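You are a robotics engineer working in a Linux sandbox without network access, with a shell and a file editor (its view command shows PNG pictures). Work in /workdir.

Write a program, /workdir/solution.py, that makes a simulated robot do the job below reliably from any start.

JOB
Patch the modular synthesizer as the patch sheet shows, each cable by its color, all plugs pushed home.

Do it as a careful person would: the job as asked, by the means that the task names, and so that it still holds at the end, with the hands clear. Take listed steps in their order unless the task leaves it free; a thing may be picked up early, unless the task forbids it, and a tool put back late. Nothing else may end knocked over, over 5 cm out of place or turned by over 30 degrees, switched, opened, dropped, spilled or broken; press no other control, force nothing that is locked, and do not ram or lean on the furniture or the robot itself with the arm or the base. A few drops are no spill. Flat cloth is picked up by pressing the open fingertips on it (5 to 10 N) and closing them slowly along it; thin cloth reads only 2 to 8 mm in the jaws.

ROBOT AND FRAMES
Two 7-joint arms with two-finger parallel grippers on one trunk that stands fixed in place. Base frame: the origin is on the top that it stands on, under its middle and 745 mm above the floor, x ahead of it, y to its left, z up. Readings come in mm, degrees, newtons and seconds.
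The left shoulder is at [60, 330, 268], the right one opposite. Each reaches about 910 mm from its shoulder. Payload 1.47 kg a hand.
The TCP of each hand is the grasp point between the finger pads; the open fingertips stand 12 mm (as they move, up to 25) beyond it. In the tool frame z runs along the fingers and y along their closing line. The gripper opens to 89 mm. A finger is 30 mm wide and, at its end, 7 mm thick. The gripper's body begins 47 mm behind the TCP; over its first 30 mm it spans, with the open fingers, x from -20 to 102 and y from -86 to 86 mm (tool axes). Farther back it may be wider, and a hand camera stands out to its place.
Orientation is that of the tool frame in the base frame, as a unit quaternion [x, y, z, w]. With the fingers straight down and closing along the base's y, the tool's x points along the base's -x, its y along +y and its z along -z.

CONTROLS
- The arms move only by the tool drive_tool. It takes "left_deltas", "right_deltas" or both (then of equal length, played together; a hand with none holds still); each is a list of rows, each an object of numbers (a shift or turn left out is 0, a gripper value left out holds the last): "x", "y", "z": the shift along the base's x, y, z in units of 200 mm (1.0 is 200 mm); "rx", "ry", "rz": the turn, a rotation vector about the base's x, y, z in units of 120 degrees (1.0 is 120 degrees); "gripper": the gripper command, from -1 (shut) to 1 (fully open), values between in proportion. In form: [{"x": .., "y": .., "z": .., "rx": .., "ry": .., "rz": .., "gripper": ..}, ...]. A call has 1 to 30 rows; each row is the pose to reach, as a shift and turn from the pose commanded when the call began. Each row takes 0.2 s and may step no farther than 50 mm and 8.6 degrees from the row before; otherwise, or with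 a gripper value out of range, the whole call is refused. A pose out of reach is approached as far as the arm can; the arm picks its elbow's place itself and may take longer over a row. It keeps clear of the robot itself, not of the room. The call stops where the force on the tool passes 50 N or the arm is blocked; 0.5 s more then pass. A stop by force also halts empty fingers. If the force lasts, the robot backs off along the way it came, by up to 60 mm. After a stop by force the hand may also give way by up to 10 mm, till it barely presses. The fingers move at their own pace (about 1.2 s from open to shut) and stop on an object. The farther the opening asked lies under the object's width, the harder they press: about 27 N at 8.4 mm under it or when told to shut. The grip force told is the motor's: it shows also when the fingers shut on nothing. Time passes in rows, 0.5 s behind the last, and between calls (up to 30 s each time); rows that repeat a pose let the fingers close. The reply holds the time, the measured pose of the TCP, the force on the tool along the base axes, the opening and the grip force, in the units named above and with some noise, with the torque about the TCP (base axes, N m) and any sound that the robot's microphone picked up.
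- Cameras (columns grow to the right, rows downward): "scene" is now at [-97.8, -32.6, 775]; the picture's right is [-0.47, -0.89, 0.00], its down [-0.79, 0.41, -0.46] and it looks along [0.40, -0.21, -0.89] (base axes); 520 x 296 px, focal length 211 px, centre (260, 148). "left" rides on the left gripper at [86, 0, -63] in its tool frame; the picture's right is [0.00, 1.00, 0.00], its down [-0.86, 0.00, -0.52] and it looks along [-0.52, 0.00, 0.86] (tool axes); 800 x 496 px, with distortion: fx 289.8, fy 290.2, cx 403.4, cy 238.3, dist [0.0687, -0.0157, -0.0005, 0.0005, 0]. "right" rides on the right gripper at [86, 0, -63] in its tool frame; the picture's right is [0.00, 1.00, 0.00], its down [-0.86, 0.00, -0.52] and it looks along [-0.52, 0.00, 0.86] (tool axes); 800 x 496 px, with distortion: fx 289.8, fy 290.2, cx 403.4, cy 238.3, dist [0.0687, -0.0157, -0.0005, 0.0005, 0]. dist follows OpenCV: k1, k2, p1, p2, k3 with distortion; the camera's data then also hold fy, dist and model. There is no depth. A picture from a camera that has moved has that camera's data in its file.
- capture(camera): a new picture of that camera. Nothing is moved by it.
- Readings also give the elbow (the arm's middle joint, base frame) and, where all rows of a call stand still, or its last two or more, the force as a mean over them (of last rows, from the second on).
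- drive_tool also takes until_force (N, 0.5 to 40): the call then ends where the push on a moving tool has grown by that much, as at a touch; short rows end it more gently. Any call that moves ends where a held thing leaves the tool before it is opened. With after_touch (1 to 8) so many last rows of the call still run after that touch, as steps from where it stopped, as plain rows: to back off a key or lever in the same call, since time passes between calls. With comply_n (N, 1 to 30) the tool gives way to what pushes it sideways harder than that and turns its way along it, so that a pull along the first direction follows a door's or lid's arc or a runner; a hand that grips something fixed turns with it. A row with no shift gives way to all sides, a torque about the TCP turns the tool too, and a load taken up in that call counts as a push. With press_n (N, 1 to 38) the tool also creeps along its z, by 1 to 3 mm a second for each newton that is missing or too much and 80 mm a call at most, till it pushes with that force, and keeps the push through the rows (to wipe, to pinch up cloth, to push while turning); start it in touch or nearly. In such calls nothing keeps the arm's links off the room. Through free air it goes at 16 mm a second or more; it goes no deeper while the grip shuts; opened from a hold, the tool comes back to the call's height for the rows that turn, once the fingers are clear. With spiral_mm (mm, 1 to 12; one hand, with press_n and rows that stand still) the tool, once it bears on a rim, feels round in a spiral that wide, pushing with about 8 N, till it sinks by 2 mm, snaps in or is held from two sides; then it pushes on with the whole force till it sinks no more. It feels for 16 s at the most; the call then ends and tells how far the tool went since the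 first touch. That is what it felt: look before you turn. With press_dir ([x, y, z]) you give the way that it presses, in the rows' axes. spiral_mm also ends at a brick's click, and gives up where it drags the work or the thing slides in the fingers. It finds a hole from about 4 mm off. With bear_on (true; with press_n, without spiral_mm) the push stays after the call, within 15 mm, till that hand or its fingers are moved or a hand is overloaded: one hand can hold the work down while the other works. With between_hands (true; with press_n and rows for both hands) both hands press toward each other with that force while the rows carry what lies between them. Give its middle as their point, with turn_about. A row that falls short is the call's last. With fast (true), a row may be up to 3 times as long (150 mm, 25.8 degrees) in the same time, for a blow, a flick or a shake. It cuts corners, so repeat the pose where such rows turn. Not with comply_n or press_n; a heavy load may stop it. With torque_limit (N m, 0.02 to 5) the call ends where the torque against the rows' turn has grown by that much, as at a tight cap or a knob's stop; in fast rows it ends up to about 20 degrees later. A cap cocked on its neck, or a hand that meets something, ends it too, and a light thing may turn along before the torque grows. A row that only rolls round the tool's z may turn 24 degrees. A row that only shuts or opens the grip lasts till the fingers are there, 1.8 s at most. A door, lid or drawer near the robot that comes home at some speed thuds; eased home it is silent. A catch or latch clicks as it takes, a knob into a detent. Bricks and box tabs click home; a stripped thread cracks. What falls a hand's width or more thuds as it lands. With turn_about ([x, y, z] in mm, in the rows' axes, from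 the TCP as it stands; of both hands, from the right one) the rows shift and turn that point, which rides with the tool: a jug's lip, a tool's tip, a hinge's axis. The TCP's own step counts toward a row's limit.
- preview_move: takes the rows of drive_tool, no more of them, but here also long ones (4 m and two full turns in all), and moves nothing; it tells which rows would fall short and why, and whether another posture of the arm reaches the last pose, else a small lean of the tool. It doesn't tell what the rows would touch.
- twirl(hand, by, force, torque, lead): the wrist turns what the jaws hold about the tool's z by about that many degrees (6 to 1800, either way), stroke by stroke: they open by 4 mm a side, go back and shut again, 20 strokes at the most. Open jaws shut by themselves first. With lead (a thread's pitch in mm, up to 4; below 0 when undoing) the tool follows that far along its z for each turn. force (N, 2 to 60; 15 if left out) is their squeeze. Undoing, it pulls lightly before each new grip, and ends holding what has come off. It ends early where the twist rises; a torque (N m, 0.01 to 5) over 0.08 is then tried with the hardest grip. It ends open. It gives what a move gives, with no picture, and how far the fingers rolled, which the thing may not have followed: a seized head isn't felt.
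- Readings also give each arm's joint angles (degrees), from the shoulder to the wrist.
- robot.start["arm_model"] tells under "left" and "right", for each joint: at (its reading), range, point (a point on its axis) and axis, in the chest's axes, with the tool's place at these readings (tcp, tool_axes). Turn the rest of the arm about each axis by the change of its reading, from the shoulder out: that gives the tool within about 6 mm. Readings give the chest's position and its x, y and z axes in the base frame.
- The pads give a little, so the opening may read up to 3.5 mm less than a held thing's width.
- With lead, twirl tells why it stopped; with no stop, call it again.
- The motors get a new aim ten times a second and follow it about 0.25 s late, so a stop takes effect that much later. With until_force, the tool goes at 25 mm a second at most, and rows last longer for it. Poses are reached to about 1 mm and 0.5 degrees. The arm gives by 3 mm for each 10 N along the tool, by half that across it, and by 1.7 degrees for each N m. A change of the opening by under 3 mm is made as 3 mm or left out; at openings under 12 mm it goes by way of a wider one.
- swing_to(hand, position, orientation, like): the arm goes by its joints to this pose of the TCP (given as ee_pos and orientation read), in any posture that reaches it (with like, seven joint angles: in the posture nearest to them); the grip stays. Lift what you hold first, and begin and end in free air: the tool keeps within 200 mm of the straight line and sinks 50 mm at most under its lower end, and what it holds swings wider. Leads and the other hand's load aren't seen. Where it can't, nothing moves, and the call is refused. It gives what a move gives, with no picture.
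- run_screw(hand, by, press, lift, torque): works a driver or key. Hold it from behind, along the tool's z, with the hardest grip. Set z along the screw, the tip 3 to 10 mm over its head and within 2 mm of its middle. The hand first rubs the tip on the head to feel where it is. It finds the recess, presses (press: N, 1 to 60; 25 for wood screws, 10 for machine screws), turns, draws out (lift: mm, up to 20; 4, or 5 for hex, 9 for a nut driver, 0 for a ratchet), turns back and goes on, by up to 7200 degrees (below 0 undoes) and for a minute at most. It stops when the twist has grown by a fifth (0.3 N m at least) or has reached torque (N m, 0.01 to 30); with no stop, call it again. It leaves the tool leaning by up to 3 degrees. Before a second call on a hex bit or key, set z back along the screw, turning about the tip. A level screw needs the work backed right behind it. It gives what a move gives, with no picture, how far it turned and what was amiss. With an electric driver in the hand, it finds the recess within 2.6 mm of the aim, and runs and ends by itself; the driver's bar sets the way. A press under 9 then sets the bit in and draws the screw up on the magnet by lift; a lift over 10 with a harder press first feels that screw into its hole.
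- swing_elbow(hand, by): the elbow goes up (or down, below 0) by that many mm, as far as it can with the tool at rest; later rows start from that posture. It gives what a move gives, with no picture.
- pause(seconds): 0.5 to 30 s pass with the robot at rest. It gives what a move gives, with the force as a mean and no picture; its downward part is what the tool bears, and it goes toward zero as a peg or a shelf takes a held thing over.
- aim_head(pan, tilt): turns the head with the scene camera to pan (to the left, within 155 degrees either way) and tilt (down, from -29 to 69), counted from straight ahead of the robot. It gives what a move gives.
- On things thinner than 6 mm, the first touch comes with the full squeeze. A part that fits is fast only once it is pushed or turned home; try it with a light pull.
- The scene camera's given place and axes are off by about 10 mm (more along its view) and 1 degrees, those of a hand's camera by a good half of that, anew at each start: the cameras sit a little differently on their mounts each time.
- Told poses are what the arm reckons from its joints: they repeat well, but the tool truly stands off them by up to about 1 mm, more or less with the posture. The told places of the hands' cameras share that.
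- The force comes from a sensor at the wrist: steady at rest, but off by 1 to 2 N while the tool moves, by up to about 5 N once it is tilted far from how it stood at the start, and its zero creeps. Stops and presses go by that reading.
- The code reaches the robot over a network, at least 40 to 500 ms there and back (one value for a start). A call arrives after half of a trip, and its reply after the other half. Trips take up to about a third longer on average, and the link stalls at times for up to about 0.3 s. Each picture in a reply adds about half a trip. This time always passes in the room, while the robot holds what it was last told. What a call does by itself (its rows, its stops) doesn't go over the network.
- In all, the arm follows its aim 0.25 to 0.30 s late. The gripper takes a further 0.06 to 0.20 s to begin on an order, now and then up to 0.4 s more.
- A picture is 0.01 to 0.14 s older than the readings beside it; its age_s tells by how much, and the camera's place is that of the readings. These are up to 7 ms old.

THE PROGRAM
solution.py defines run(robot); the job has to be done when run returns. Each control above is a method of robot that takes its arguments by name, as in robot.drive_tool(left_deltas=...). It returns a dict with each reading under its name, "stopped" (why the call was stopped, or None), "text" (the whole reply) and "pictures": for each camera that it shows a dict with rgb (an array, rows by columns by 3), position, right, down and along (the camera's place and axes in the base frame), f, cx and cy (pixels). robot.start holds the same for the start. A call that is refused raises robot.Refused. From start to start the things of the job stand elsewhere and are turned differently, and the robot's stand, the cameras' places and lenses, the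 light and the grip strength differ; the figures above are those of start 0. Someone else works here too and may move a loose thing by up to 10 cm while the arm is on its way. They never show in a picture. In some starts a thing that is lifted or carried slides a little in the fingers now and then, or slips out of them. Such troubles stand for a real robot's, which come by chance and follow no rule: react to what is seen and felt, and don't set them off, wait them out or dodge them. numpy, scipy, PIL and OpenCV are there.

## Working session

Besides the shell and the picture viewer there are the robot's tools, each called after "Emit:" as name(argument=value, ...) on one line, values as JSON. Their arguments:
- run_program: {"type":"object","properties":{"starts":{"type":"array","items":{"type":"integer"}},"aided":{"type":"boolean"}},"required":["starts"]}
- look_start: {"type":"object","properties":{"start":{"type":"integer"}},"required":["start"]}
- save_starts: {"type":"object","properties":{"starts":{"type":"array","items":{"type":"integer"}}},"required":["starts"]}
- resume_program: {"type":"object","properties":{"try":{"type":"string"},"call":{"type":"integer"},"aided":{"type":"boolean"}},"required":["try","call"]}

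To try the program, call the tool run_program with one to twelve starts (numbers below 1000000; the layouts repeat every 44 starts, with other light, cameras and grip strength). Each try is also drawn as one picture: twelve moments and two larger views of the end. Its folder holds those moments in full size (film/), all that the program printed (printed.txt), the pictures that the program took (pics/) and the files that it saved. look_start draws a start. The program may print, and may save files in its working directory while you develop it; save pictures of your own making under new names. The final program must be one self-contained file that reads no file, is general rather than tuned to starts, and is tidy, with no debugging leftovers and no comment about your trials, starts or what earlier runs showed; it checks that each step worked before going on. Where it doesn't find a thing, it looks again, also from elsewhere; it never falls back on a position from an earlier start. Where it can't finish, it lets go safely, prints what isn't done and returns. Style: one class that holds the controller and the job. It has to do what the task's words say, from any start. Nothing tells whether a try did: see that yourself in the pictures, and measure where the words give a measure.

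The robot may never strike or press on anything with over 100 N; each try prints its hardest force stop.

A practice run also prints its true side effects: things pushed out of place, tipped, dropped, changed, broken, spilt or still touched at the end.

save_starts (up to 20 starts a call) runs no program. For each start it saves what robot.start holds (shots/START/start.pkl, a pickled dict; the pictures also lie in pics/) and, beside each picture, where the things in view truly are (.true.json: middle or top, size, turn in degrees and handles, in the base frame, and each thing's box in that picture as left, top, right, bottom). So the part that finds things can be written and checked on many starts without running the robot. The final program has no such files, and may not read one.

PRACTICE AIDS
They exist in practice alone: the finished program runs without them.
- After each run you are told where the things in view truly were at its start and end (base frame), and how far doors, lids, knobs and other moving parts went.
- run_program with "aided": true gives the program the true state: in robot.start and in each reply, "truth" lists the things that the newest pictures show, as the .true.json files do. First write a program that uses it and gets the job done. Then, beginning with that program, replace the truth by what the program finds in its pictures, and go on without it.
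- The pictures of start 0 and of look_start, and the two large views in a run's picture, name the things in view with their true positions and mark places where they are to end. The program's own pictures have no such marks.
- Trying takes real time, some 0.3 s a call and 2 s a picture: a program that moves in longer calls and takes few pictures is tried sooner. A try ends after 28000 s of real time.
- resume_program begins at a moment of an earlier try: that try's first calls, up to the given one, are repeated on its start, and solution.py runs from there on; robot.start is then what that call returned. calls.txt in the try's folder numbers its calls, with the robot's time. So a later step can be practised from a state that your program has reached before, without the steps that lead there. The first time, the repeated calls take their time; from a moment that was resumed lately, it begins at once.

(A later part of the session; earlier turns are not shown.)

```bash
cd /workdir && cp dev/core_v15.py solution.py; R=$(ls runs | tail -1); awk '/^> (push_home|twist)/{c=1; print; next} /^[><!S]/{c=0} c>0||/^[>!S]|is_seated/{print}' runs/$R/log.txt | sed 's/ q \[[^]]*\]//; s/{.until_force.: 12,.*}//' | cut -c1-130 | uniq -c | head -90
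```

```text
      1 > advance (green)
      1 > push_home (14)
      1    #2 t1154 r1 [ 236.1 -481.3  150.5] [-0.6 34.8  0.1] F [-0.6  1.   0.4] o 24.3   
      1    #3 t1156 r7 [ 241.6 -470.3  158. ] [-31.1  28.3   0.2] F [-0.8  1.   0.4] o 24.3   
      1    #4 t1158 r5 [ 239.8 -469.4  113.1] [-31.1  27.7  -0.3] F [-0.2  0.7  0.7] o 24.3 {'until_force': 6}  
      1    #5 t1159 r4 [ 222.4 -458.4  113. ] [-31.2  28.1  -0.4] F [-0.6  0.7  0.3] o 24.3 {'until_force': 6}  
      1    #6 t1161 r1 [ 222.6 -458.5  112.9] [-31.   28.1   0. ] F [-0.6  0.2  0.5] o 5.7   
      1    #7 t1161 r1 [ 222.8 -458.7  112.8] [-30.9  28.3  -0. ] F [-1.8  0.9  6.3] o 5.7   
      1    #8 t1162 r1 [ 222.9 -458.8  112.8] [-30.9  28.3  -0. ] F [-1.2  0.8  9. ] o 5.7   
      1    #9 t1163 r1 [ 223.  -459.1  112.8] [-30.9  28.5  -0.1] F [-2.9  2.  15.4] o 5.7   
      1    #10 t1164 r1 [ 223.1 -459.1  112.8] [-30.9  28.5  -0.1] F [-3.2  1.9 21.1] o 5.7   
      1    #11 t1164 r1 [ 223.2 -459.   112.8] [-31.   28.2  -0.1] F [-2.5 -0.1 25.6] o 5.7   
      1    #12 t1165 r1 [ 223.2 -459.2  112.3] [-31.   28.1   0. ] F [-1.3  1.4 29.8] o 5.7   
      1    #13 t1166 r1 [ 222.2 -459.4  110. ] [-31.   27.9  -0. ] F [ 0.2  0.4 29.8] o 5.9   
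      1    #14 t1167 r1 [ 221.6 -458.8  108.7] [-31.   28.   -0.1] F [-0.4 -1.3 30. ] o 6.5   
      1    #15 t1168 r1 [ 221.7 -459.3  106.3] [-31.   28.   -0.1] F [-0.7 -1.2 30.3] o 7.3   
      1    #16 t1168 r1 [ 221.7 -458.8  104.8] [-31.   28.   -0.1] F [ 0.  -0.9 31.9] o 7.3   
      1    #17 t1169 r1 [ 221.8 -458.9  104.4] [-31.   28.   -0.1] F [-0.7 -1.1 36.3] o 7.6   
      1    #18 t1170 r1 [ 222.5 -459.4  104. ] [-31.   28.    0.1] F [-1.5 -0.7 41. ] o 7.6   
      1    #19 t1171 r1 [ 222.8 -459.9  103.6] [-30.9  28.    0.2] F [-0.8  1.9 46.9] o 7.6   
      1    #20 t1172 r1 [ 222.5 -459.7  103.8] [-30.9  27.8   0.3] F [ 1.4  0.5 14. ] o 7.6   
      1    #21 t1174 r1 [ 222.3 -459.5  104.2] [-30.9  27.8   0.3] F [-1.   0.9  0.7] o 19.2   
      1    #22 t1175 r4 [ 228.7 -463.9  151.1] [-30.9  28.2   0.3] F [-0.6  0.7  0.3] o 19.7   
      1 !! Setback: the plug in AMPLIFIER LEVEL isn't home.
      1 > release ()
      1 > rise ()
      1 > advance (green)
      1 > start_afresh (14)
      1 > draw_out (14)
      1 > note_empty (14)
      1 > plug_in (14)
      1 > rake (14, [ 211.8 -452.3   55.2], -0.98)
      1 > set_pin (14, [ 224.2 -452.5   91.7   -1.    27.7    0. ], 0)
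      1 > twist (14, 50, 2)
      1    #71 t1227 r2 [ 223.  -452.4   95.6] [-0.7 27.8 -0.1] F [-0.4  0.9  0.5] o 19.2 {'until_force': 6}  
      1    #72 t1228 r1 [ 223.  -452.3   95.6] [-0.7 27.8 -0.1] F [-0.6  1.4  0.4] o 9.7   
      1    #73 t1229 r4 [ 222.3 -447.6   95.7] [24.2 28.3 -0.3] F [-2.2 -1.4  0.8] o 9.7   
      1    #74 t1230 r1 [ 222.4 -447.7   95.7] [23.9 27.8 -0.2] F [-0.9  0.9  0.4] o 16.5   
      1    #75 t1232 r7 [ 222.3 -457.1   95.1] [-26.1  28.   -0.2] F [-0.4  0.7  0.6] o 16.5   
      1    #76 t1234 r1 [ 222.4 -457.3   95.1] [-26.1  28.   -0.2] F [-0.6  0.7  0.5] o 9.7   
      1    #77 t1236 r7 [ 222.8 -447.7   95.5] [24.2 28.2 -0.5] F [ 0.3 -2.3  0.4] o 9.7   
      1    #78 t1237 r1 [ 222.4 -447.8   95.3] [24.1 28.1 -0. ] F [-0.6  1.1  0.3] o 16.5   
      1    #79 t1239 r7 [ 221.7 -457.8   95.2] [-26.   28.1   0.1] F [-1.   0.9  0.4] o 16.5   
      1    #80 t1240 r1 [ 222.1 -456.8   95.1] [-26.   28.1   0.1] F [-0.9  0.8  0.6] o 9.7   
      1    #81 t1242 r7 [ 221.9 -447.6   95.4] [24.1 28.  -0.5] F [ 0.  -2.4  0.3] o 9.7   
      1    #82 t1244 r8 [ 222.5 -447.7   91.1] [24.4 28.4 -0.3] F [-0.5  0.8  1. ] o 9.7 {'until_force': 12.0} STOP 8 the force on the too
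      1    #83 t1246 r1 [ 221.6 -447.2   91.1] [24.  28.   0.1] F [-0.7  1.3  0.1] o 19.2   
      1 > push_home (14)
      1    #84 t1247 r4 [ 223.  -452.9  112.9] [-0.9 27.8  0. ] F [-0.4  1.5 -2.3] o 18.9 {'until_force': 6}  
      1    #85 t1248 r1 [ 223.  -453.   112.6] [-0.9 27.8  0. ] F [-0.6  0.4  0. ] o 6.5   
      1    #86 t1249 r1 [ 223.1 -453.1  112.6] [-0.9 27.9  0. ] F [-1.4  1.2  3.1] o 6.5   
      1    #87 t1250 r1 [ 223.9 -453.3  111.9] [-0.9 28.1  0.1] F [-2.5  1.2  9. ] o 6.5   
      1    #88 t1251 r1 [ 224.5 -453.   110.9] [-0.9 28.1 -0. ] F [-2.2  1.3 12.6] o 6.5   
      1    #89 t1252 r1 [ 224.2 -453.2  110.5] [-0.9 27.8  0. ] F [-0.5  1.9 15.3] o 6.5   
      1    #90 t1252 r1 [ 223.7 -453.5  110.4] [-0.9 27.7  0. ] F [ 0.7  2.2 18.1] o 6.5   
      1    #91 t1253 r1 [ 223.5 -453.6  109.6] [-0.8 27.7 -0.1] F [ 0.8  1.7 22. ] o 6.5   
      1    #92 t1254 r1 [ 223.5 -453.3  107.1] [-0.9 27.7 -0.2] F [ 1.2  2.1 22. ] o 6.5   
      1    #93 t1255 r1 [ 223.3 -453.1  106. ] [-0.9 27.7 -0.2] F [ 2.4  1.  22.1] o 6.5   snap
      1    #94 t1256 r1 [ 224.  -453.3  105.4] [-0.9 27.9 -0.1] F [-0.7  2.1 29.2] o 6.5   
      1    #95 t1256 r1 [ 224.2 -453.2  104.7] [-0.9 27.8 -0.2] F [ 0.   1.7 30.4] o 6.8   
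      1    #96 t1257 r1 [ 223.9 -452.7  102.5] [-0.9 27.7 -0.3] F [ 1.2  0.9 30.4] o 7.3   
      1    #97 t1258 r1 [ 224.1 -452.5  101.6] [-0.9 27.8 -0.3] F [ 0.4  0.9 34.3] o 7.3   
      1    #98 t1259 r1 [ 224.  -452.3  101.8] [-0.9 27.7 -0.5] F [ 2.6 -1.6  9. ] o 7.3   
      1    #99 t1260 r1 [ 223.9 -452.1  101.6] [-0.9 27.7 -0.5] F [-0.5  1.5 -0.5] o 19.2   
      1    #100 t1262 r4 [ 232.3 -450.8  149.3] [-0.7 28.  -0.1] F [-0.6  1.  -1.5] o 19.2   
      1    #101 t1263 r3 [ 236.3 -452.3  150.7] [-1.2 35.2 -0. ] F [-0.6  0.9  0.3] o 19.2   
      1    #102 PIC 9 right
      1 < is_seated True
      1 > inspect (2.00)
     10 < is_seated True
      1 > free_foot ()
      1 !! All cables are patched and pushed home.
```

```bash
cd /workdir; diff dev/core.py dev/core_v15.py; diff solution.py dev/core_v15.py && echo same; wc -l dev/core.py; awk 'length>110' dev/core.py | wc -l
```

```text
489d488
<         """Drive the hand; a snap that is heard meanwhile comes from the jack under the fingertips."""
491,494d489
<         if self.panel and "snap" in str(self.reading.get("heard")):
<             pose = self.pose()
<             tips = in_plane(self.panel, pose[:3] + PAD_END * tool_axes(pose)[:, 2])
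<             self.snapped.add(int(abs(JACKS - tips).argmin()))
1200a1196
>             self.note_snap(jack)
1236a1233,1236
>     def note_snap(self, jack):
>         if "snap" in str(self.reading.get("heard")):
>             self.snapped.add(jack)
> 
1273d1272
<             was_loose = jack not in self.snapped
1277,1278c1276,1278
<             if was_loose and jack in self.snapped:
<                 enough = min(sliding + 10, FIRM_PUSH)
---
>             if jack not in self.snapped:
>                 self.note_snap(jack)
>                 enough = min(sliding + 10, FIRM_PUSH) if jack in self.snapped else FIRM_PUSH
1283,1288c1283,1284
<         # A cable at the barrel's foot can mislead the eye either way, so the snap counts too.
<         if jack in self.snapped:
<             is_home = self.is_seated(jack, 3.5 if self.vain_pushes[jack] > 1 else 1.2)
<         else:
<             is_home = self.fresh_starts[jack] > 2 and self.is_seated(jack, 1.2)
<         if not is_home:
---
>         # A cable may hide the barrel's foot, so a plug that snapped and was pushed again may seem higher.
>         if not self.is_seated(jack, 3.5 if jack in self.snapped and self.vain_pushes[jack] > 1 else 1.2):
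1325d1320
<         self.feel(raised(self.pose(), -8), 12.0, stride=1.0)
same
1540 dev/core.py
0
```

```bash
cd /workdir; sed -n 1,520p dev/core.py
```

```text
"""Patch a modular synthesizer as its patch sheet shows.

The left hand's camera reads the sheet; the right hand does the rest. It takes a plug
with the fingers leaning far over, so that the plug can be stood upright, lifts the cable
till it hangs free, and lays the other plug down where that one can be taken in turn.
Both pins are first set lightly into their jacks, so that the first can be drawn out
again if the second is out of reach; then each plug is pushed home by its boot. At the
end every plug is looked at again, and loops that hang against the arm are lifted away.

Lengths are in mm, angles in degrees. A hand's pose is (x, y, z, yaw, tilt, roll): yaw
is the bearing of its camera side, and tilt leans the wrist toward that side. A plug is
given by the middle of its barrel's front face and by its axis toward the tip.
"""
from collections import Counter, namedtuple
from contextlib import suppress
from itertools import product
from types import SimpleNamespace

import cv2
import numpy as np
from scipy.ndimage import gaussian_filter
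from scipy.optimize import least_squares
from scipy.spatial.transform import Rotation

UP = np.array([0.0, 0.0, 1.0])

# The panel, from the middle of its long row of jacks: x toward the knobs, y to the left.
JACK_NAMES = ("CLOCK GATE", "CLOCK RESET", "WOBBLE SINE", "WOBBLE SQUARE", "OSCILLATOR PITCH",
              "OSCILLATOR RAMP", "FILTER IN", "FILTER OUT", "ENVELOPE GATE", "ENVELOPE OUT",
              "AMPLIFIER IN", "AMPLIFIER OUT", "OSCILLATOR PULSE", "FILTER SWEEP",
              "AMPLIFIER LEVEL")
JACKS = np.array([(176 - 32 * k) * 1j for k in range(12)] + [-44 + 32j, -44 - 32j, -44 - 160j])
KNOBS = 52 + 1j * np.arange(-160, 161, 64)
CASE_FRONT, CASE_BACK, CASE_SIDE, PANEL_SIDE = -80, 95, 204, 192
BOARD_FRONT, BOARD_BACK, BOARD_RIGHT, BOARD_LEFT = -102, 167, -367, 433
BOARD_Z, PANEL_Z, CHEEK_Z, KNOB_Z = 9.0, 54.8, 58.0, 67.0

# The middles of the areas in which the sheet and the panel are sought, and how far the sheet leans back.
SHEET_AREA, PANEL_AREA, SHEET_LEAN = (565, -220, 156), (260, -300, PANEL_Z), 30.0

# A plug and its cable.
PIN, BARREL, BOOT, RADIUS = 14.0, 26.0, 10.0, 5.0
PIN_RADIUS, CABLE = 1.75, 340.0
UNSEATED, FIRM_PUSH, LIGHT_PULL = 5.0, 41.0, 10.0
# Per colour: lowest and highest hue, and the saturation at which it counts half.
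COLOURS = {"red": (-17, 8, 0.42), "yellow": (42, 78, 0.5), "green": (105, 175, 0.35),
           "blue": (203, 238, 0.48), "pink": (-108, -17, 0.28)}

# The hand.
FULL_OPENING, PLUG_OPENING = 88.7, 19.0
PAD_HALF_WIDTH, PAD_END = 16.0, 25.0
WRIST_BACK, WRIST_ASIDE, WRIST_NEAREST = 247.0, 76.0, 150.0
TRAVEL_Z, SWING_Z, HANG_Z = 185.0, 420.0, 505.0
FOOT_RADIUS, NEAREST_REACH, UPRIGHT_REACH = 80.0, 115.0, 470.0

# A grasp: the angle between the fingers and the plug, the TCP's way behind the barrel's
# front, by how much the closing jaws turn the plug, whether the camera is on the cable's
# side, and how far above the plug's underside the fingertips may come to rest.
Grasp = namedtuple("Grasp", "lean back skew flip spare", defaults=(0, False, 3.0))
PATCHING_GRASPS = ([Grasp(30, 30), Grasp(40, 29)]
                   + [Grasp(*how, skew) for how in ((30, 30), (40, 29)) for skew in (16, -16)]
                   + [Grasp(48, 26, skew) for skew in (0, 16, -16)])
CARRYING_GRASPS = [Grasp(lean, 14, 0, flip, spare) for lean, spare in ((90, 3), (70, 3), (110, 3), (90, 4))
                   for flip in (False, True)]


def unit(vector):
    return vector / np.linalg.norm(vector, axis=-1, keepdims=True)


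def wrap(angle):
    return (angle + 180) % 360 - 180


def bearing(vector):
    return np.degrees(np.arctan2(vector[1], vector[0]))


def turn(yaw, tilt=0.0, roll=0.0):
    return Rotation.from_euler("ZYX", [yaw, tilt, roll], degrees=True).as_matrix()


def tool_axes(pose):
    return turn(*pose[3:]) * [1, -1, -1]


def make_pose(point, yaw, tilt):
    return np.array([*point, yaw, tilt, 0.0])


def raised(pose, by):
    return pose + [0, 0, by, 0, 0, 0]


def drawn_back(pose, by):
    """The pose shifted level toward its camera's side."""
    return pose + [*(by * turn(pose[3])[:, 0]), 0, 0, 0]


def plane(origin, yaw=0.0, tilt=0.0):
    return SimpleNamespace(origin=np.array(origin, float), axes=turn(yaw, tilt), yaw=yaw)


def on_plane(frame, spots, height=0.0):
    """Points in space for spots (x + iy) of a plane."""
    spots = np.asarray(spots)
    local = np.stack([spots.real, spots.imag, np.full(spots.shape, height)], -1)
    return frame.origin + local @ frame.axes.T


def in_plane(frame, points):
    local = (points - frame.origin) @ frame.axes
    return local[..., 0] + 1j * local[..., 1]


def lattice(half_x, half_y, step):
    return (np.arange(-half_x, half_x + step / 2, step)[:, None]
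            + 1j * np.arange(-half_y, half_y + step / 2, step))


def barrel_middle(plug):
    return plug.front - BARREL / 2 * plug.axis


def boot_end(plug):
    return plug.front - (BARREL + BOOT) * plug.axis


def pitch(plug):
    return np.degrees(np.arcsin(-plug.axis[2]))


def swung(plug, yaw, tilt=0.0):
    """The plug turned about the middle of its barrel."""
    axis = turn(bearing(plug.axis) + yaw, pitch(plug) + tilt)[:, 0]
    return SimpleNamespace(**{**vars(plug), "front": barrel_middle(plug) + BARREL / 2 * axis, "axis": axis})


def reversed_ends(plug):
    """The front and axis of a plug that fills the same place the other way round."""
    return plug.front - 30 * plug.axis, -plug.axis


def underside(plug):
    """The height of the plug's lowest point."""
    return min(plug.front[2] + min(0, -BARREL * plug.axis[2]) - RADIUS * np.hypot(*plug.axis[:2]),
               plug.front[2] + PIN * plug.axis[2] - PIN_RADIUS)


def pad_reach(angle):
    """How far the pads reach from the TCP in a direction at that angle to the fingers."""
    return PAD_END * abs(np.cos(np.radians(angle))) + PAD_HALF_WIDTH * abs(np.sin(np.radians(angle)))


def drawn_round(way, side, floor):
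    """How a plug ends up whose cable is laid out on that floor, that way and then to that side.

    Gives the shift from where its tip was set down to its barrel's middle, and its cable's way.
    """
    along, aside, twist = (11, 4, 8) if floor == PANEL_Z else (17, 25, 26)
    return way * (along + 1j * aside * side), way * np.exp(1j * np.radians(twist * side))


def hand_shell(opening):
    """Points on the outside of the gripper and its camera, in the tool frame."""
    inner = opening / 2
    boxes = [(-16, 16, inner, inner + 7, -15, PAD_END), (-10, 10, inner, inner + 12, -15, 10),
             (-8, 8, inner, inner + 20, -25, -15), (-8, 8, inner, inner + 36, -35, -26),
             (-8, 8, inner, inner + 53, -60, -37), (-18, 30, 0, 52, -110, -50),
             (-38, 38, 0, 45, -200, -140), (-58, -18, 0, 15, -130, -85),
             (74, 96, 0, 20, -105, -71), (96, 112, 0, 20, -105, -88)]
    half = np.concatenate([
        np.stack(np.meshgrid(*[np.linspace(low, high, 2 + int((high - low) // 9))
                               for low, high in np.reshape(box, (3, 2))]), -1).reshape(-1, 3)
        for box in boxes])
    return np.concatenate([half, half * [1, -1, 1]])


def project(view, points):
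    local = (points - view.place) @ view.axes
    depth = np.maximum(local[..., 2], 1e-3)
    x, y = local[..., 0] / depth, local[..., 1] / depth
    k1, k2, p1, p2, k3 = view.dist
    r = np.minimum(x * x + y * y, 3.0)
    gain = 1 + r * (k1 + r * (k2 + r * k3))
    xy = np.clip(x * y, -2, 2)
    bent = np.stack([x * gain + 2 * p1 * xy + p2 * (r + 2 * np.minimum(x * x, r)),
                     y * gain + 2 * p2 * xy + p1 * (r + 2 * np.minimum(y * y, r))], -1)
    return np.clip(bent * view.focal + view.centre, -9999, 9999)


def sample(view, image, points):
    """The image's values at a 2-D array of points; NaN where they aren't in view."""
    return cv2.remap(image, project(view, points).astype(np.float32), None, cv2.INTER_LINEAR,
                     borderMode=cv2.BORDER_CONSTANT, borderValue=(np.nan,) * 3)


def balanced(view):
    """The picture without its colour cast."""
    return cv2.GaussianBlur(view.rgb / view.white.astype(np.float32), (0, 0), 0.6)


def hue_margin(hue, colour):
    """How far the hue lies within the colour's range."""
    low, high, _ = COLOURS[colour]
    return (high - low) / 2 - abs(wrap(hue - (low + high) / 2))


def stain(view, colour):
    """How much each pixel is of that colour (0 to 1); NaN behind the fingers."""
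    if colour not in view.stains:
        hue, saturation, value = cv2.split(cv2.cvtColor(balanced(view), cv2.COLOR_RGB2HSV))
        glare = np.clip((view.rgb.max(2) - 238) / 14, 0, 1)
        share = (np.clip(0.5 + (hue_margin(hue, colour) + 9 * glare) / 4, 0, 1)
                 * np.clip(0.5 + (saturation - COLOURS[colour][2] * (1 - 0.28 * glare)) / 0.3, 0, 1)
                 * np.clip((saturation * value - 8) / 10, 0, 1))
        strength = share * saturation * value
        share *= np.clip(2.2 * strength / (cv2.dilate(strength, np.ones((5, 5))) + 1e-3) - 0.55, 0, 1)
        view.stains[colour] = np.where(view.hidden, np.nan, share).astype(np.float32)
    return view.stains[colour]


def vividness(view, but=None):
    """Where the view shows any strong colour but the one given; NaN behind the fingers."""
    image = balanced(view)
    vivid = np.ptp(image, axis=2) / (image.max(2) + 30) > 0.27
    if but:
        vivid &= cv2.dilate(np.nan_to_num(stain(view, but)), np.ones((5, 5))) < 0.3
    return np.where(view.hidden, np.nan, vivid).astype(np.float32)


def peaks(score, spots, floor, apart):
    """The spots of the score's local maxima, between the lattice's points."""
    def between(before, here, after):
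        return (before - after) / (2 * (before - 2 * here + after) - 1e-9)

    top = (score == cv2.dilate(score, np.ones((apart, apart)))) & (score > floor)
    step = (spots[1, 0] - spots[0, 0]).real
    return np.array([spots[i, j] + step * (between(*score[i - 1:i + 2, j])
                                           + 1j * between(*score[i, j - 1:j + 2]))
                     for i, j in np.argwhere(top[1:-1, 1:-1]) + 1], complex)


def find_rings(view, frame, spots):
    """Empty jacks: flat rings with a dark hole."""
    step = (spots[1, 0] - spots[0, 0]).real
    radius = abs(lattice(8.0, 8.0, step))
    inside = (radius < 8.3).astype(np.float32)
    blur = np.clip(0.8 * np.linalg.norm(frame.origin - view.place) / view.focal[0], 0.35, 0.8)
    shapes = [inside] + [cv2.GaussianBlur((radius < r) * 1.0, (0, 0), blur / step) * inside
                         for r in (6.0, 2.1)]
    basis, upper = np.linalg.qr(np.reshape(shapes, (3, -1)).T)
    basis = (basis * np.sign(np.diag(upper))).T.reshape(3, *radius.shape).astype(np.float32)
    image = np.nan_to_num(sample(view, view.rgb.mean(2), on_plane(frame, spots)) - 100)
    level, ring, hole = (cv2.filter2D(image, -1, kernel) for kernel in basis)
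    spread = abs(cv2.filter2D(image * image, -1, inside) - level ** 2) + 4 * inside.sum()
    explained = (ring ** 2 + hole ** 2) / spread * (hole < -0.1 * abs(ring))
    return peaks(explained, spots, 0.6, len(radius) // 2)


def find_dots(view, frame, spots):
    """The coloured dots of the sheet's diagram."""
    radius = abs(lattice(13.0, 13.0, (spots[1, 0] - spots[0, 0]).real))
    disc, around = radius < 6, (radius > 10) & (radius < 13)
    saturation = np.ptp(view.rgb, axis=2) / (view.rgb.max(2) + 20)
    image = np.nan_to_num(sample(view, saturation, on_plane(frame, spots)))
    score = cv2.filter2D(image, -1, (disc / disc.sum() - around / around.sum()).astype(np.float32))
    return peaks(score, spots, 0.13, len(radius))


def match_layout(view, frame, marks, slack, within):
    """Lay the panel's pattern of jacks and stripes over marks seen in a plane.

    Its scale may be off by the slack, and its middle lies within that way of the origin.
    The layout is `gain * JACKS + shift`; `found` maps jacks to their marks.
    """
    first, second = np.triu_indices(len(marks), 1)
    one, other = np.nonzero(abs(JACKS[:, None] - JACKS) > 60)
    gain = (marks[first] - marks[second])[:, None] / (JACKS[one] - JACKS[other])
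    shift = marks[first][:, None] - gain * JACKS[one]
    likely = (abs(np.log(abs(gain))) < slack) & (abs(np.angle(gain)) < 0.6) & (abs(shift) < within)
    gain, shift = gain[likely][:20000, None], shift[likely][:20000, None]
    if not len(gain):
        return None
    gaps = abs((gain * JACKS + shift)[..., None] - marks)
    hits = np.clip(1.5 - gaps.min(2) / 4, 0, 1).sum(1)
    seams = (np.arange(-60, 80, 20)[:, None] + 1j * np.arange(128, -129, -64)).ravel()
    shade = np.log(view.rgb.mean(2) + 10)
    left, right = (sample(view, shade, on_plane(frame, gain * (seams + side) + shift))
                   for side in (7j, -7j))
    contrast = (right - left) * np.tile([2, -2, 2, -2, 2], 7)
    stripes = np.nan_to_num(np.clip(contrast, -1, 1)).mean(1)
    best = (hits + 8 * stripes).argmax()
    found = {k: marks[gap.argmin()] for k, gap in enumerate(gaps[best]) if gap.min() < 5}
    if len(found) < 4 or stripes[best] < 0.3:
        return None
    gain, shift = np.polyfit(JACKS[list(found)], list(found.values()), 1)
    return SimpleNamespace(gain=gain, shift=shift, found=found, frame=frame,
                           score=hits[best] + 8 * stripes[best])


def colour_cast(view, layout):
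    """The colour of the light modules, which stands for white."""
    spots = lattice(12, 24, 4).ravel() + 26 + 1j * np.array([[96], [-32], [-160]])
    points = on_plane(layout.frame, layout.gain * spots + layout.shift)
    colours = sample(view, view.rgb, points).reshape(-1, 3)
    colours = colours[np.isfinite(colours).all(1)] + 1
    return np.median(colours / colours.mean(1, keepdims=True), 0)


def outline_gap(view, pixels, front, axis, with_cable):
    """How far the pixels lie outside the plug's outline."""
    across = unit(np.cross(axis, front - view.place))
    angles = np.linspace(0, 2 * np.pi, 12, endpoint=False)[:, None]
    ring = np.cos(angles) * across + np.sin(angles) * np.cross(axis, across)
    parts = [((0, RADIUS), (BARREL, RADIUS)), ((BARREL, 4.0), (BARREL + BOOT, 2.7))]
    if with_cable:
        parts.append(((BARREL + BOOT, 2.0), (BARREL + BOOT + 12, 2.0)))
    gaps = []
    for part in parts:
        corners = project(view, np.concatenate([front - back * axis + r * ring for back, r in part]))
        hull = corners[cv2.convexHull(corners.astype(np.float32), returnPoints=False)[:, 0]]
        edges = np.roll(hull, -1, 0) - hull
        normals = edges[:, ::-1] * [1, -1] / (np.linalg.norm(edges, axis=1, keepdims=True) + 1e-9)
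        gaps.append((pixels @ normals.T - (hull * normals).sum(1)).max(1))
    return np.min(gaps, 0)


def plug_window(view, colour, front, axis, margin):
    """The visible pixels on and round a plug, their stain, and the plug's visible share."""
    ends = project(view, np.array([front, front - (BARREL + BOOT) * axis]))
    scale = view.focal[0] / np.linalg.norm(front - view.place)
    reach = min((RADIUS + margin) * scale * 1.6, 80)
    image = stain(view, colour)
    if (ends < 0).any() or (ends >= image.shape[::-1]).any():
        return None
    low = np.maximum(ends.min(0) - reach, 0).astype(int)
    high = np.minimum(ends.max(0) + reach, image.shape[::-1]).astype(int)
    pixels = np.stack(np.meshgrid(*map(np.arange, low, high)), -1).reshape(-1, 2)
    values = image[pixels[:, 1], pixels[:, 0]]
    gap = outline_gap(view, pixels, front, axis, False)
    behind = (pixels - ends[1]) @ unit(ends[1] - ends[0] + 1e-6) > 0
    keep = (gap < margin * scale) & np.isfinite(values) & ~(behind & (gap > 0))
    if keep[gap < 0].sum() < max(0.7 * (gap < 0).sum(), 20):
        return None
    return SimpleNamespace(view=view, pixels=pixels[keep], values=values[keep], gap=gap[keep])


def fit_plug(views, colour, front, axis, sigma, upward=UP):
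    """Fit the plug's outline to its colour in the views.

    `sigma` tells how far it may be off: along, aside, upward, and its axis aside and upward.
    """
    aside = unit(np.cross(upward, axis))
    basis = np.array([axis, aside, np.cross(axis, aside)])

    def posed(change):
        return front + change[:3] @ basis, unit(axis + np.radians(change[3:]) @ basis[1:])

    def misfit(change, windows, softness):
        gaps = [outline_gap(w.view, w.pixels, *posed(change), True) for w in windows]
        return np.concatenate([0.3 * (0.5 - 0.5 * np.tanh(gap / softness) - w.values)
                               for gap, w in zip(gaps, windows)] + [change / sigma])

    def windows_at(change, margin):
        return [w for view in views if (w := plug_window(view, colour, *posed(change), margin))]

    change = np.zeros(5)
    for margin, softness in ((9, 2.5), (4, 1.2)):
        change = change + least_squares(
            lambda step, *args: misfit(change + step - 1, *args), np.ones(5), diff_step=0.02,
            args=(windows_at(change, margin), softness), max_nfev=12, xtol=3e-3).x - 1
    parts = [(w.values[w.gap < -0.7], w.values[w.gap > 1]) for w in windows_at(change, 3.5)]
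    qualities = [(inside.mean() - outside.mean()) / max(np.percentile(inside, 85), 0.6)
                 for inside, outside in parts if inside.size and outside.size]
    front, axis = posed(change)
    return SimpleNamespace(colour=colour, front=front, axis=axis, views=len(qualities),
                           quality=np.mean(qualities) if qualities else 0.0)


def settle(views, plug):
    """The plug as lying flat on what is under it, if the views agree with that."""
    flat = swung(plug, 0, -pitch(plug))
    floor = PANEL_Z if flat.front[2] > 40 else BOARD_Z if flat.front[2] > 9.5 else 0
    if abs(pitch(plug)) > 14 or abs(flat.front[2] - RADIUS - floor) > 4:
        return plug
    flat.front[2] = floor + RADIUS
    flat = fit_plug(views, plug.colour, flat.front, flat.axis, [6, 6, 0.03, 10, 0.1])
    return flat if flat.quality > plug.quality - 0.04 else plug


def see_pin(views, front, axis, earlier):
    """Compare the pin of a plug that rides with the camera to the plug given, as of the last view.

    Its outline stays in place while the background changes. Gives how far it lies ahead and to
    the picture's right, and how far its tip leans toward the camera, which shows in its length;
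    that is None if the tip isn't made out. Sideways it is sought near where earlier pins lay.
    """
    def edges(order):
        slopes = gaussian_filter(np.log(strips + 15), (0, 3, 2.5, 0), order)
        return np.minimum(np.linalg.norm(slopes, axis=3), 0.1)

    along, across = np.arange(-12, 30, 0.125), np.arange(-6, 6.1, 0.125)
    sight = unit(front - views[-1].place)
    slant = sight @ axis / np.linalg.norm(np.cross(sight, axis))
    points = front + along[:, None, None] * axis + np.outer(across, unit(np.cross(sight, axis)))
    strips = np.nan_to_num([sample(views[-1], view.rgb / view.white, points) for view in views])
    chroma = np.ptp(strips, axis=3) / (strips.max(3) + 8)
    ends, flanks = edges((0, 1, 0, 0)), edges((0, 0, 1, 0))
    shaft = (np.sqrt(np.roll(flanks, 13, 2) * np.roll(flanks, -13, 2)) * (chroma < 0.55)).mean(0)
    likely = np.exp(-((across - np.median(earlier)) / 3) ** 2) if earlier else 1
    k = np.argmax(shaft[(along > 5) & (along < 12)].mean(0) * likely * (abs(across) < 2.9))
    fading = gaussian_filter(np.median(chroma[..., k - 5:k + 6].mean(2), 0), 4, order=1)
    ahead = along[np.argmin(fading * (abs(along - RADIUS * slant) < 9))] - RADIUS * slant
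    cap = ends[..., k - 4:k + 5].mean(2) - 0.7 * np.minimum(ends[..., k - 24], ends[..., k + 24])
    cap *= (cap > 0) & (gaussian_filter((chroma[..., k] > 0.55) * 1.0, (0, 6)) < 0.05)
    ending = np.correlate(shaft[:, k], np.repeat([0, 1, 0, -1, 0], [8, 22, 14, 22, 15]) / 22, "same")
    leans = np.degrees((along - ahead - PIN - 0.1) / (RADIUS + PIN * slant + 2.3))
    score = (cap.mean(0) + ending) * (abs(leans) < 25)
    return ahead, across[k], leans[score.argmax()] if score.max() > 0.04 else None


def plug_guesses(views, colour, middle):
    """Where the views agree on something of a lying plug's colour and shape; best first."""
    spots, patch = lattice(210, 330, 1.5), lattice(30, 30, 1.5)
    kernels = []
    for yaw in range(0, 360, 15):
        local = patch * np.exp(-1j * np.radians(yaw))
        back, aside = 14 - local.real, abs(local.imag)
        radius = np.interp(back, [-1, 0, BARREL, BARREL + 1, BARREL + BOOT, 42], [0, 5, 5, 4, 2.5, 2])
        inside = (aside < radius) & (back < 42)
        around = ~inside & (aside < radius + 5) & (back > -7) & (back < BARREL + BOOT)
        kernels.append((yaw, (inside / inside.sum() - around / around.sum()).astype(np.float32)))
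    guesses = []
    for height in (RADIUS, BOARD_Z + RADIUS, 25, 36, 48, PANEL_Z + RADIUS):
        level = plane([*middle[:2], height])
        layers = np.array([sample(view, stain(view, colour), on_plane(level, spots)) for view in views])
        seen = np.isfinite(layers).sum(0)
        image = (np.nansum(layers, 0) / np.maximum(seen, 2)).astype(np.float32)
        scores = np.array([cv2.filter2D(image, -1, kernel) for _, kernel in kernels])
        score = scores.max(0)
        for i, j in np.argwhere((score == cv2.dilate(score, np.ones((7, 7)))) & (score > 0.36)):
            axis = turn(kernels[scores[:, i, j].argmax()][0])[:, 0]
            guesses.append((score[i, j], on_plane(level, spots[i, j]) + 14 * axis, axis))
    return [guess[1:] for guess in sorted(guesses, key=lambda guess: -guess[0])]


class Patcher:
    """Drives the robot through the job. A step that goes wrong raises RuntimeError."""

    def __init__(self, robot):
        self.robot = robot
        self.reading = robot.start
        self.yaw = {"left": -180.0, "right": -180.0}
        self.shoulder = (np.array(robot.start["chest position"])
                         + robot.start["arm_model"]["right"]["point"][0])
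        self.mount = {"left": np.zeros(6), "right": np.zeros(6)}
        self.white = {"left": np.ones(3), "right": np.ones(3)}
        self.shell = hand_shell(PLUG_OPENING)
        self.sheet = None
        self.panel = None
        self.patch = {}
        self.plugged = {}
        self.snapped = set()
        self.home = set()
        self.vain_pushes = Counter()
        self.fresh_starts = Counter()
        self.balks = Counter()
        self.rakes = Counter()
        self.last_seen = {}
        self.rests = {}
        self.missed = []
        self.poor_stations = []
        self.held = None
        self.off_centre = []

    # ---- the arms

    def pose(self, hand="right"):
        axes = Rotation.from_quat(self.reading[hand + "_orientation"]).as_matrix()
        angles = Rotation.from_matrix(axes * [1, -1, -1]).as_euler("ZYX", degrees=True)
        angles[0] = self.yaw[hand] + wrap(angles[0] - self.yaw[hand])
        return np.array([*self.reading[hand + "_ee_pos"], *angles])

    def force(self):
        return np.array(self.reading["right_contact_force"])

    def drive(self, rows, hand="right", **options):
        """Drive the hand; a snap that is heard meanwhile comes from the jack under the fingertips."""
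        self.reading = self.robot.drive_tool(**{hand + "_deltas": rows}, **options)
        if self.panel and "snap" in str(self.reading.get("heard")):
            pose = self.pose()
            tips = in_plane(self.panel, pose[:3] + PAD_END * tool_axes(pose)[:, 2])
            self.snapped.add(int(abs(JACKS - tips).argmin()))
        return self.reading

    def rows(self, poses, hand="right"):
        here = self.pose(hand)
        rows, twist = [], np.zeros(3)
        for pose in poses:
            short = Rotation.from_matrix(tool_axes(pose) @ tool_axes(here).T).as_rotvec(degrees=True)
            twist = min(short, short - 360 * unit(short + 1e-9), key=lambda way: np.linalg.norm(way - twist))
            values = np.concatenate([(pose[:3] - here[:3]) / 200, twist / 120])
            rows.append(dict(zip(("x", "y", "z", "rx", "ry", "rz"), values.tolist())))
        return rows

    def path(self, goals, stride, sweep, hand="right"):
        poses = [self.pose(hand)]
        for goal in goals:
            way = goal - poses[-1]
            count = max(np.linalg.norm(way[:3]) / stride, np.linalg.norm(way[3:]) / sweep, 1)
            poses += list(np.linspace(poses[-1], goal, int(np.ceil(count)) + 1)[1:])
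        return poses[1:]

    def move(self, *goals, hand="right", stride=40.0, tolerance=4.0, **options):
        """Go through the poses in free air and make sure of having arrived."""
        poses = self.path(goals, stride, 7.5, hand)
        for first in range(0, len(poses), 22):
            leg = poses[first:first + 22]
            start = self.pose(hand)
```

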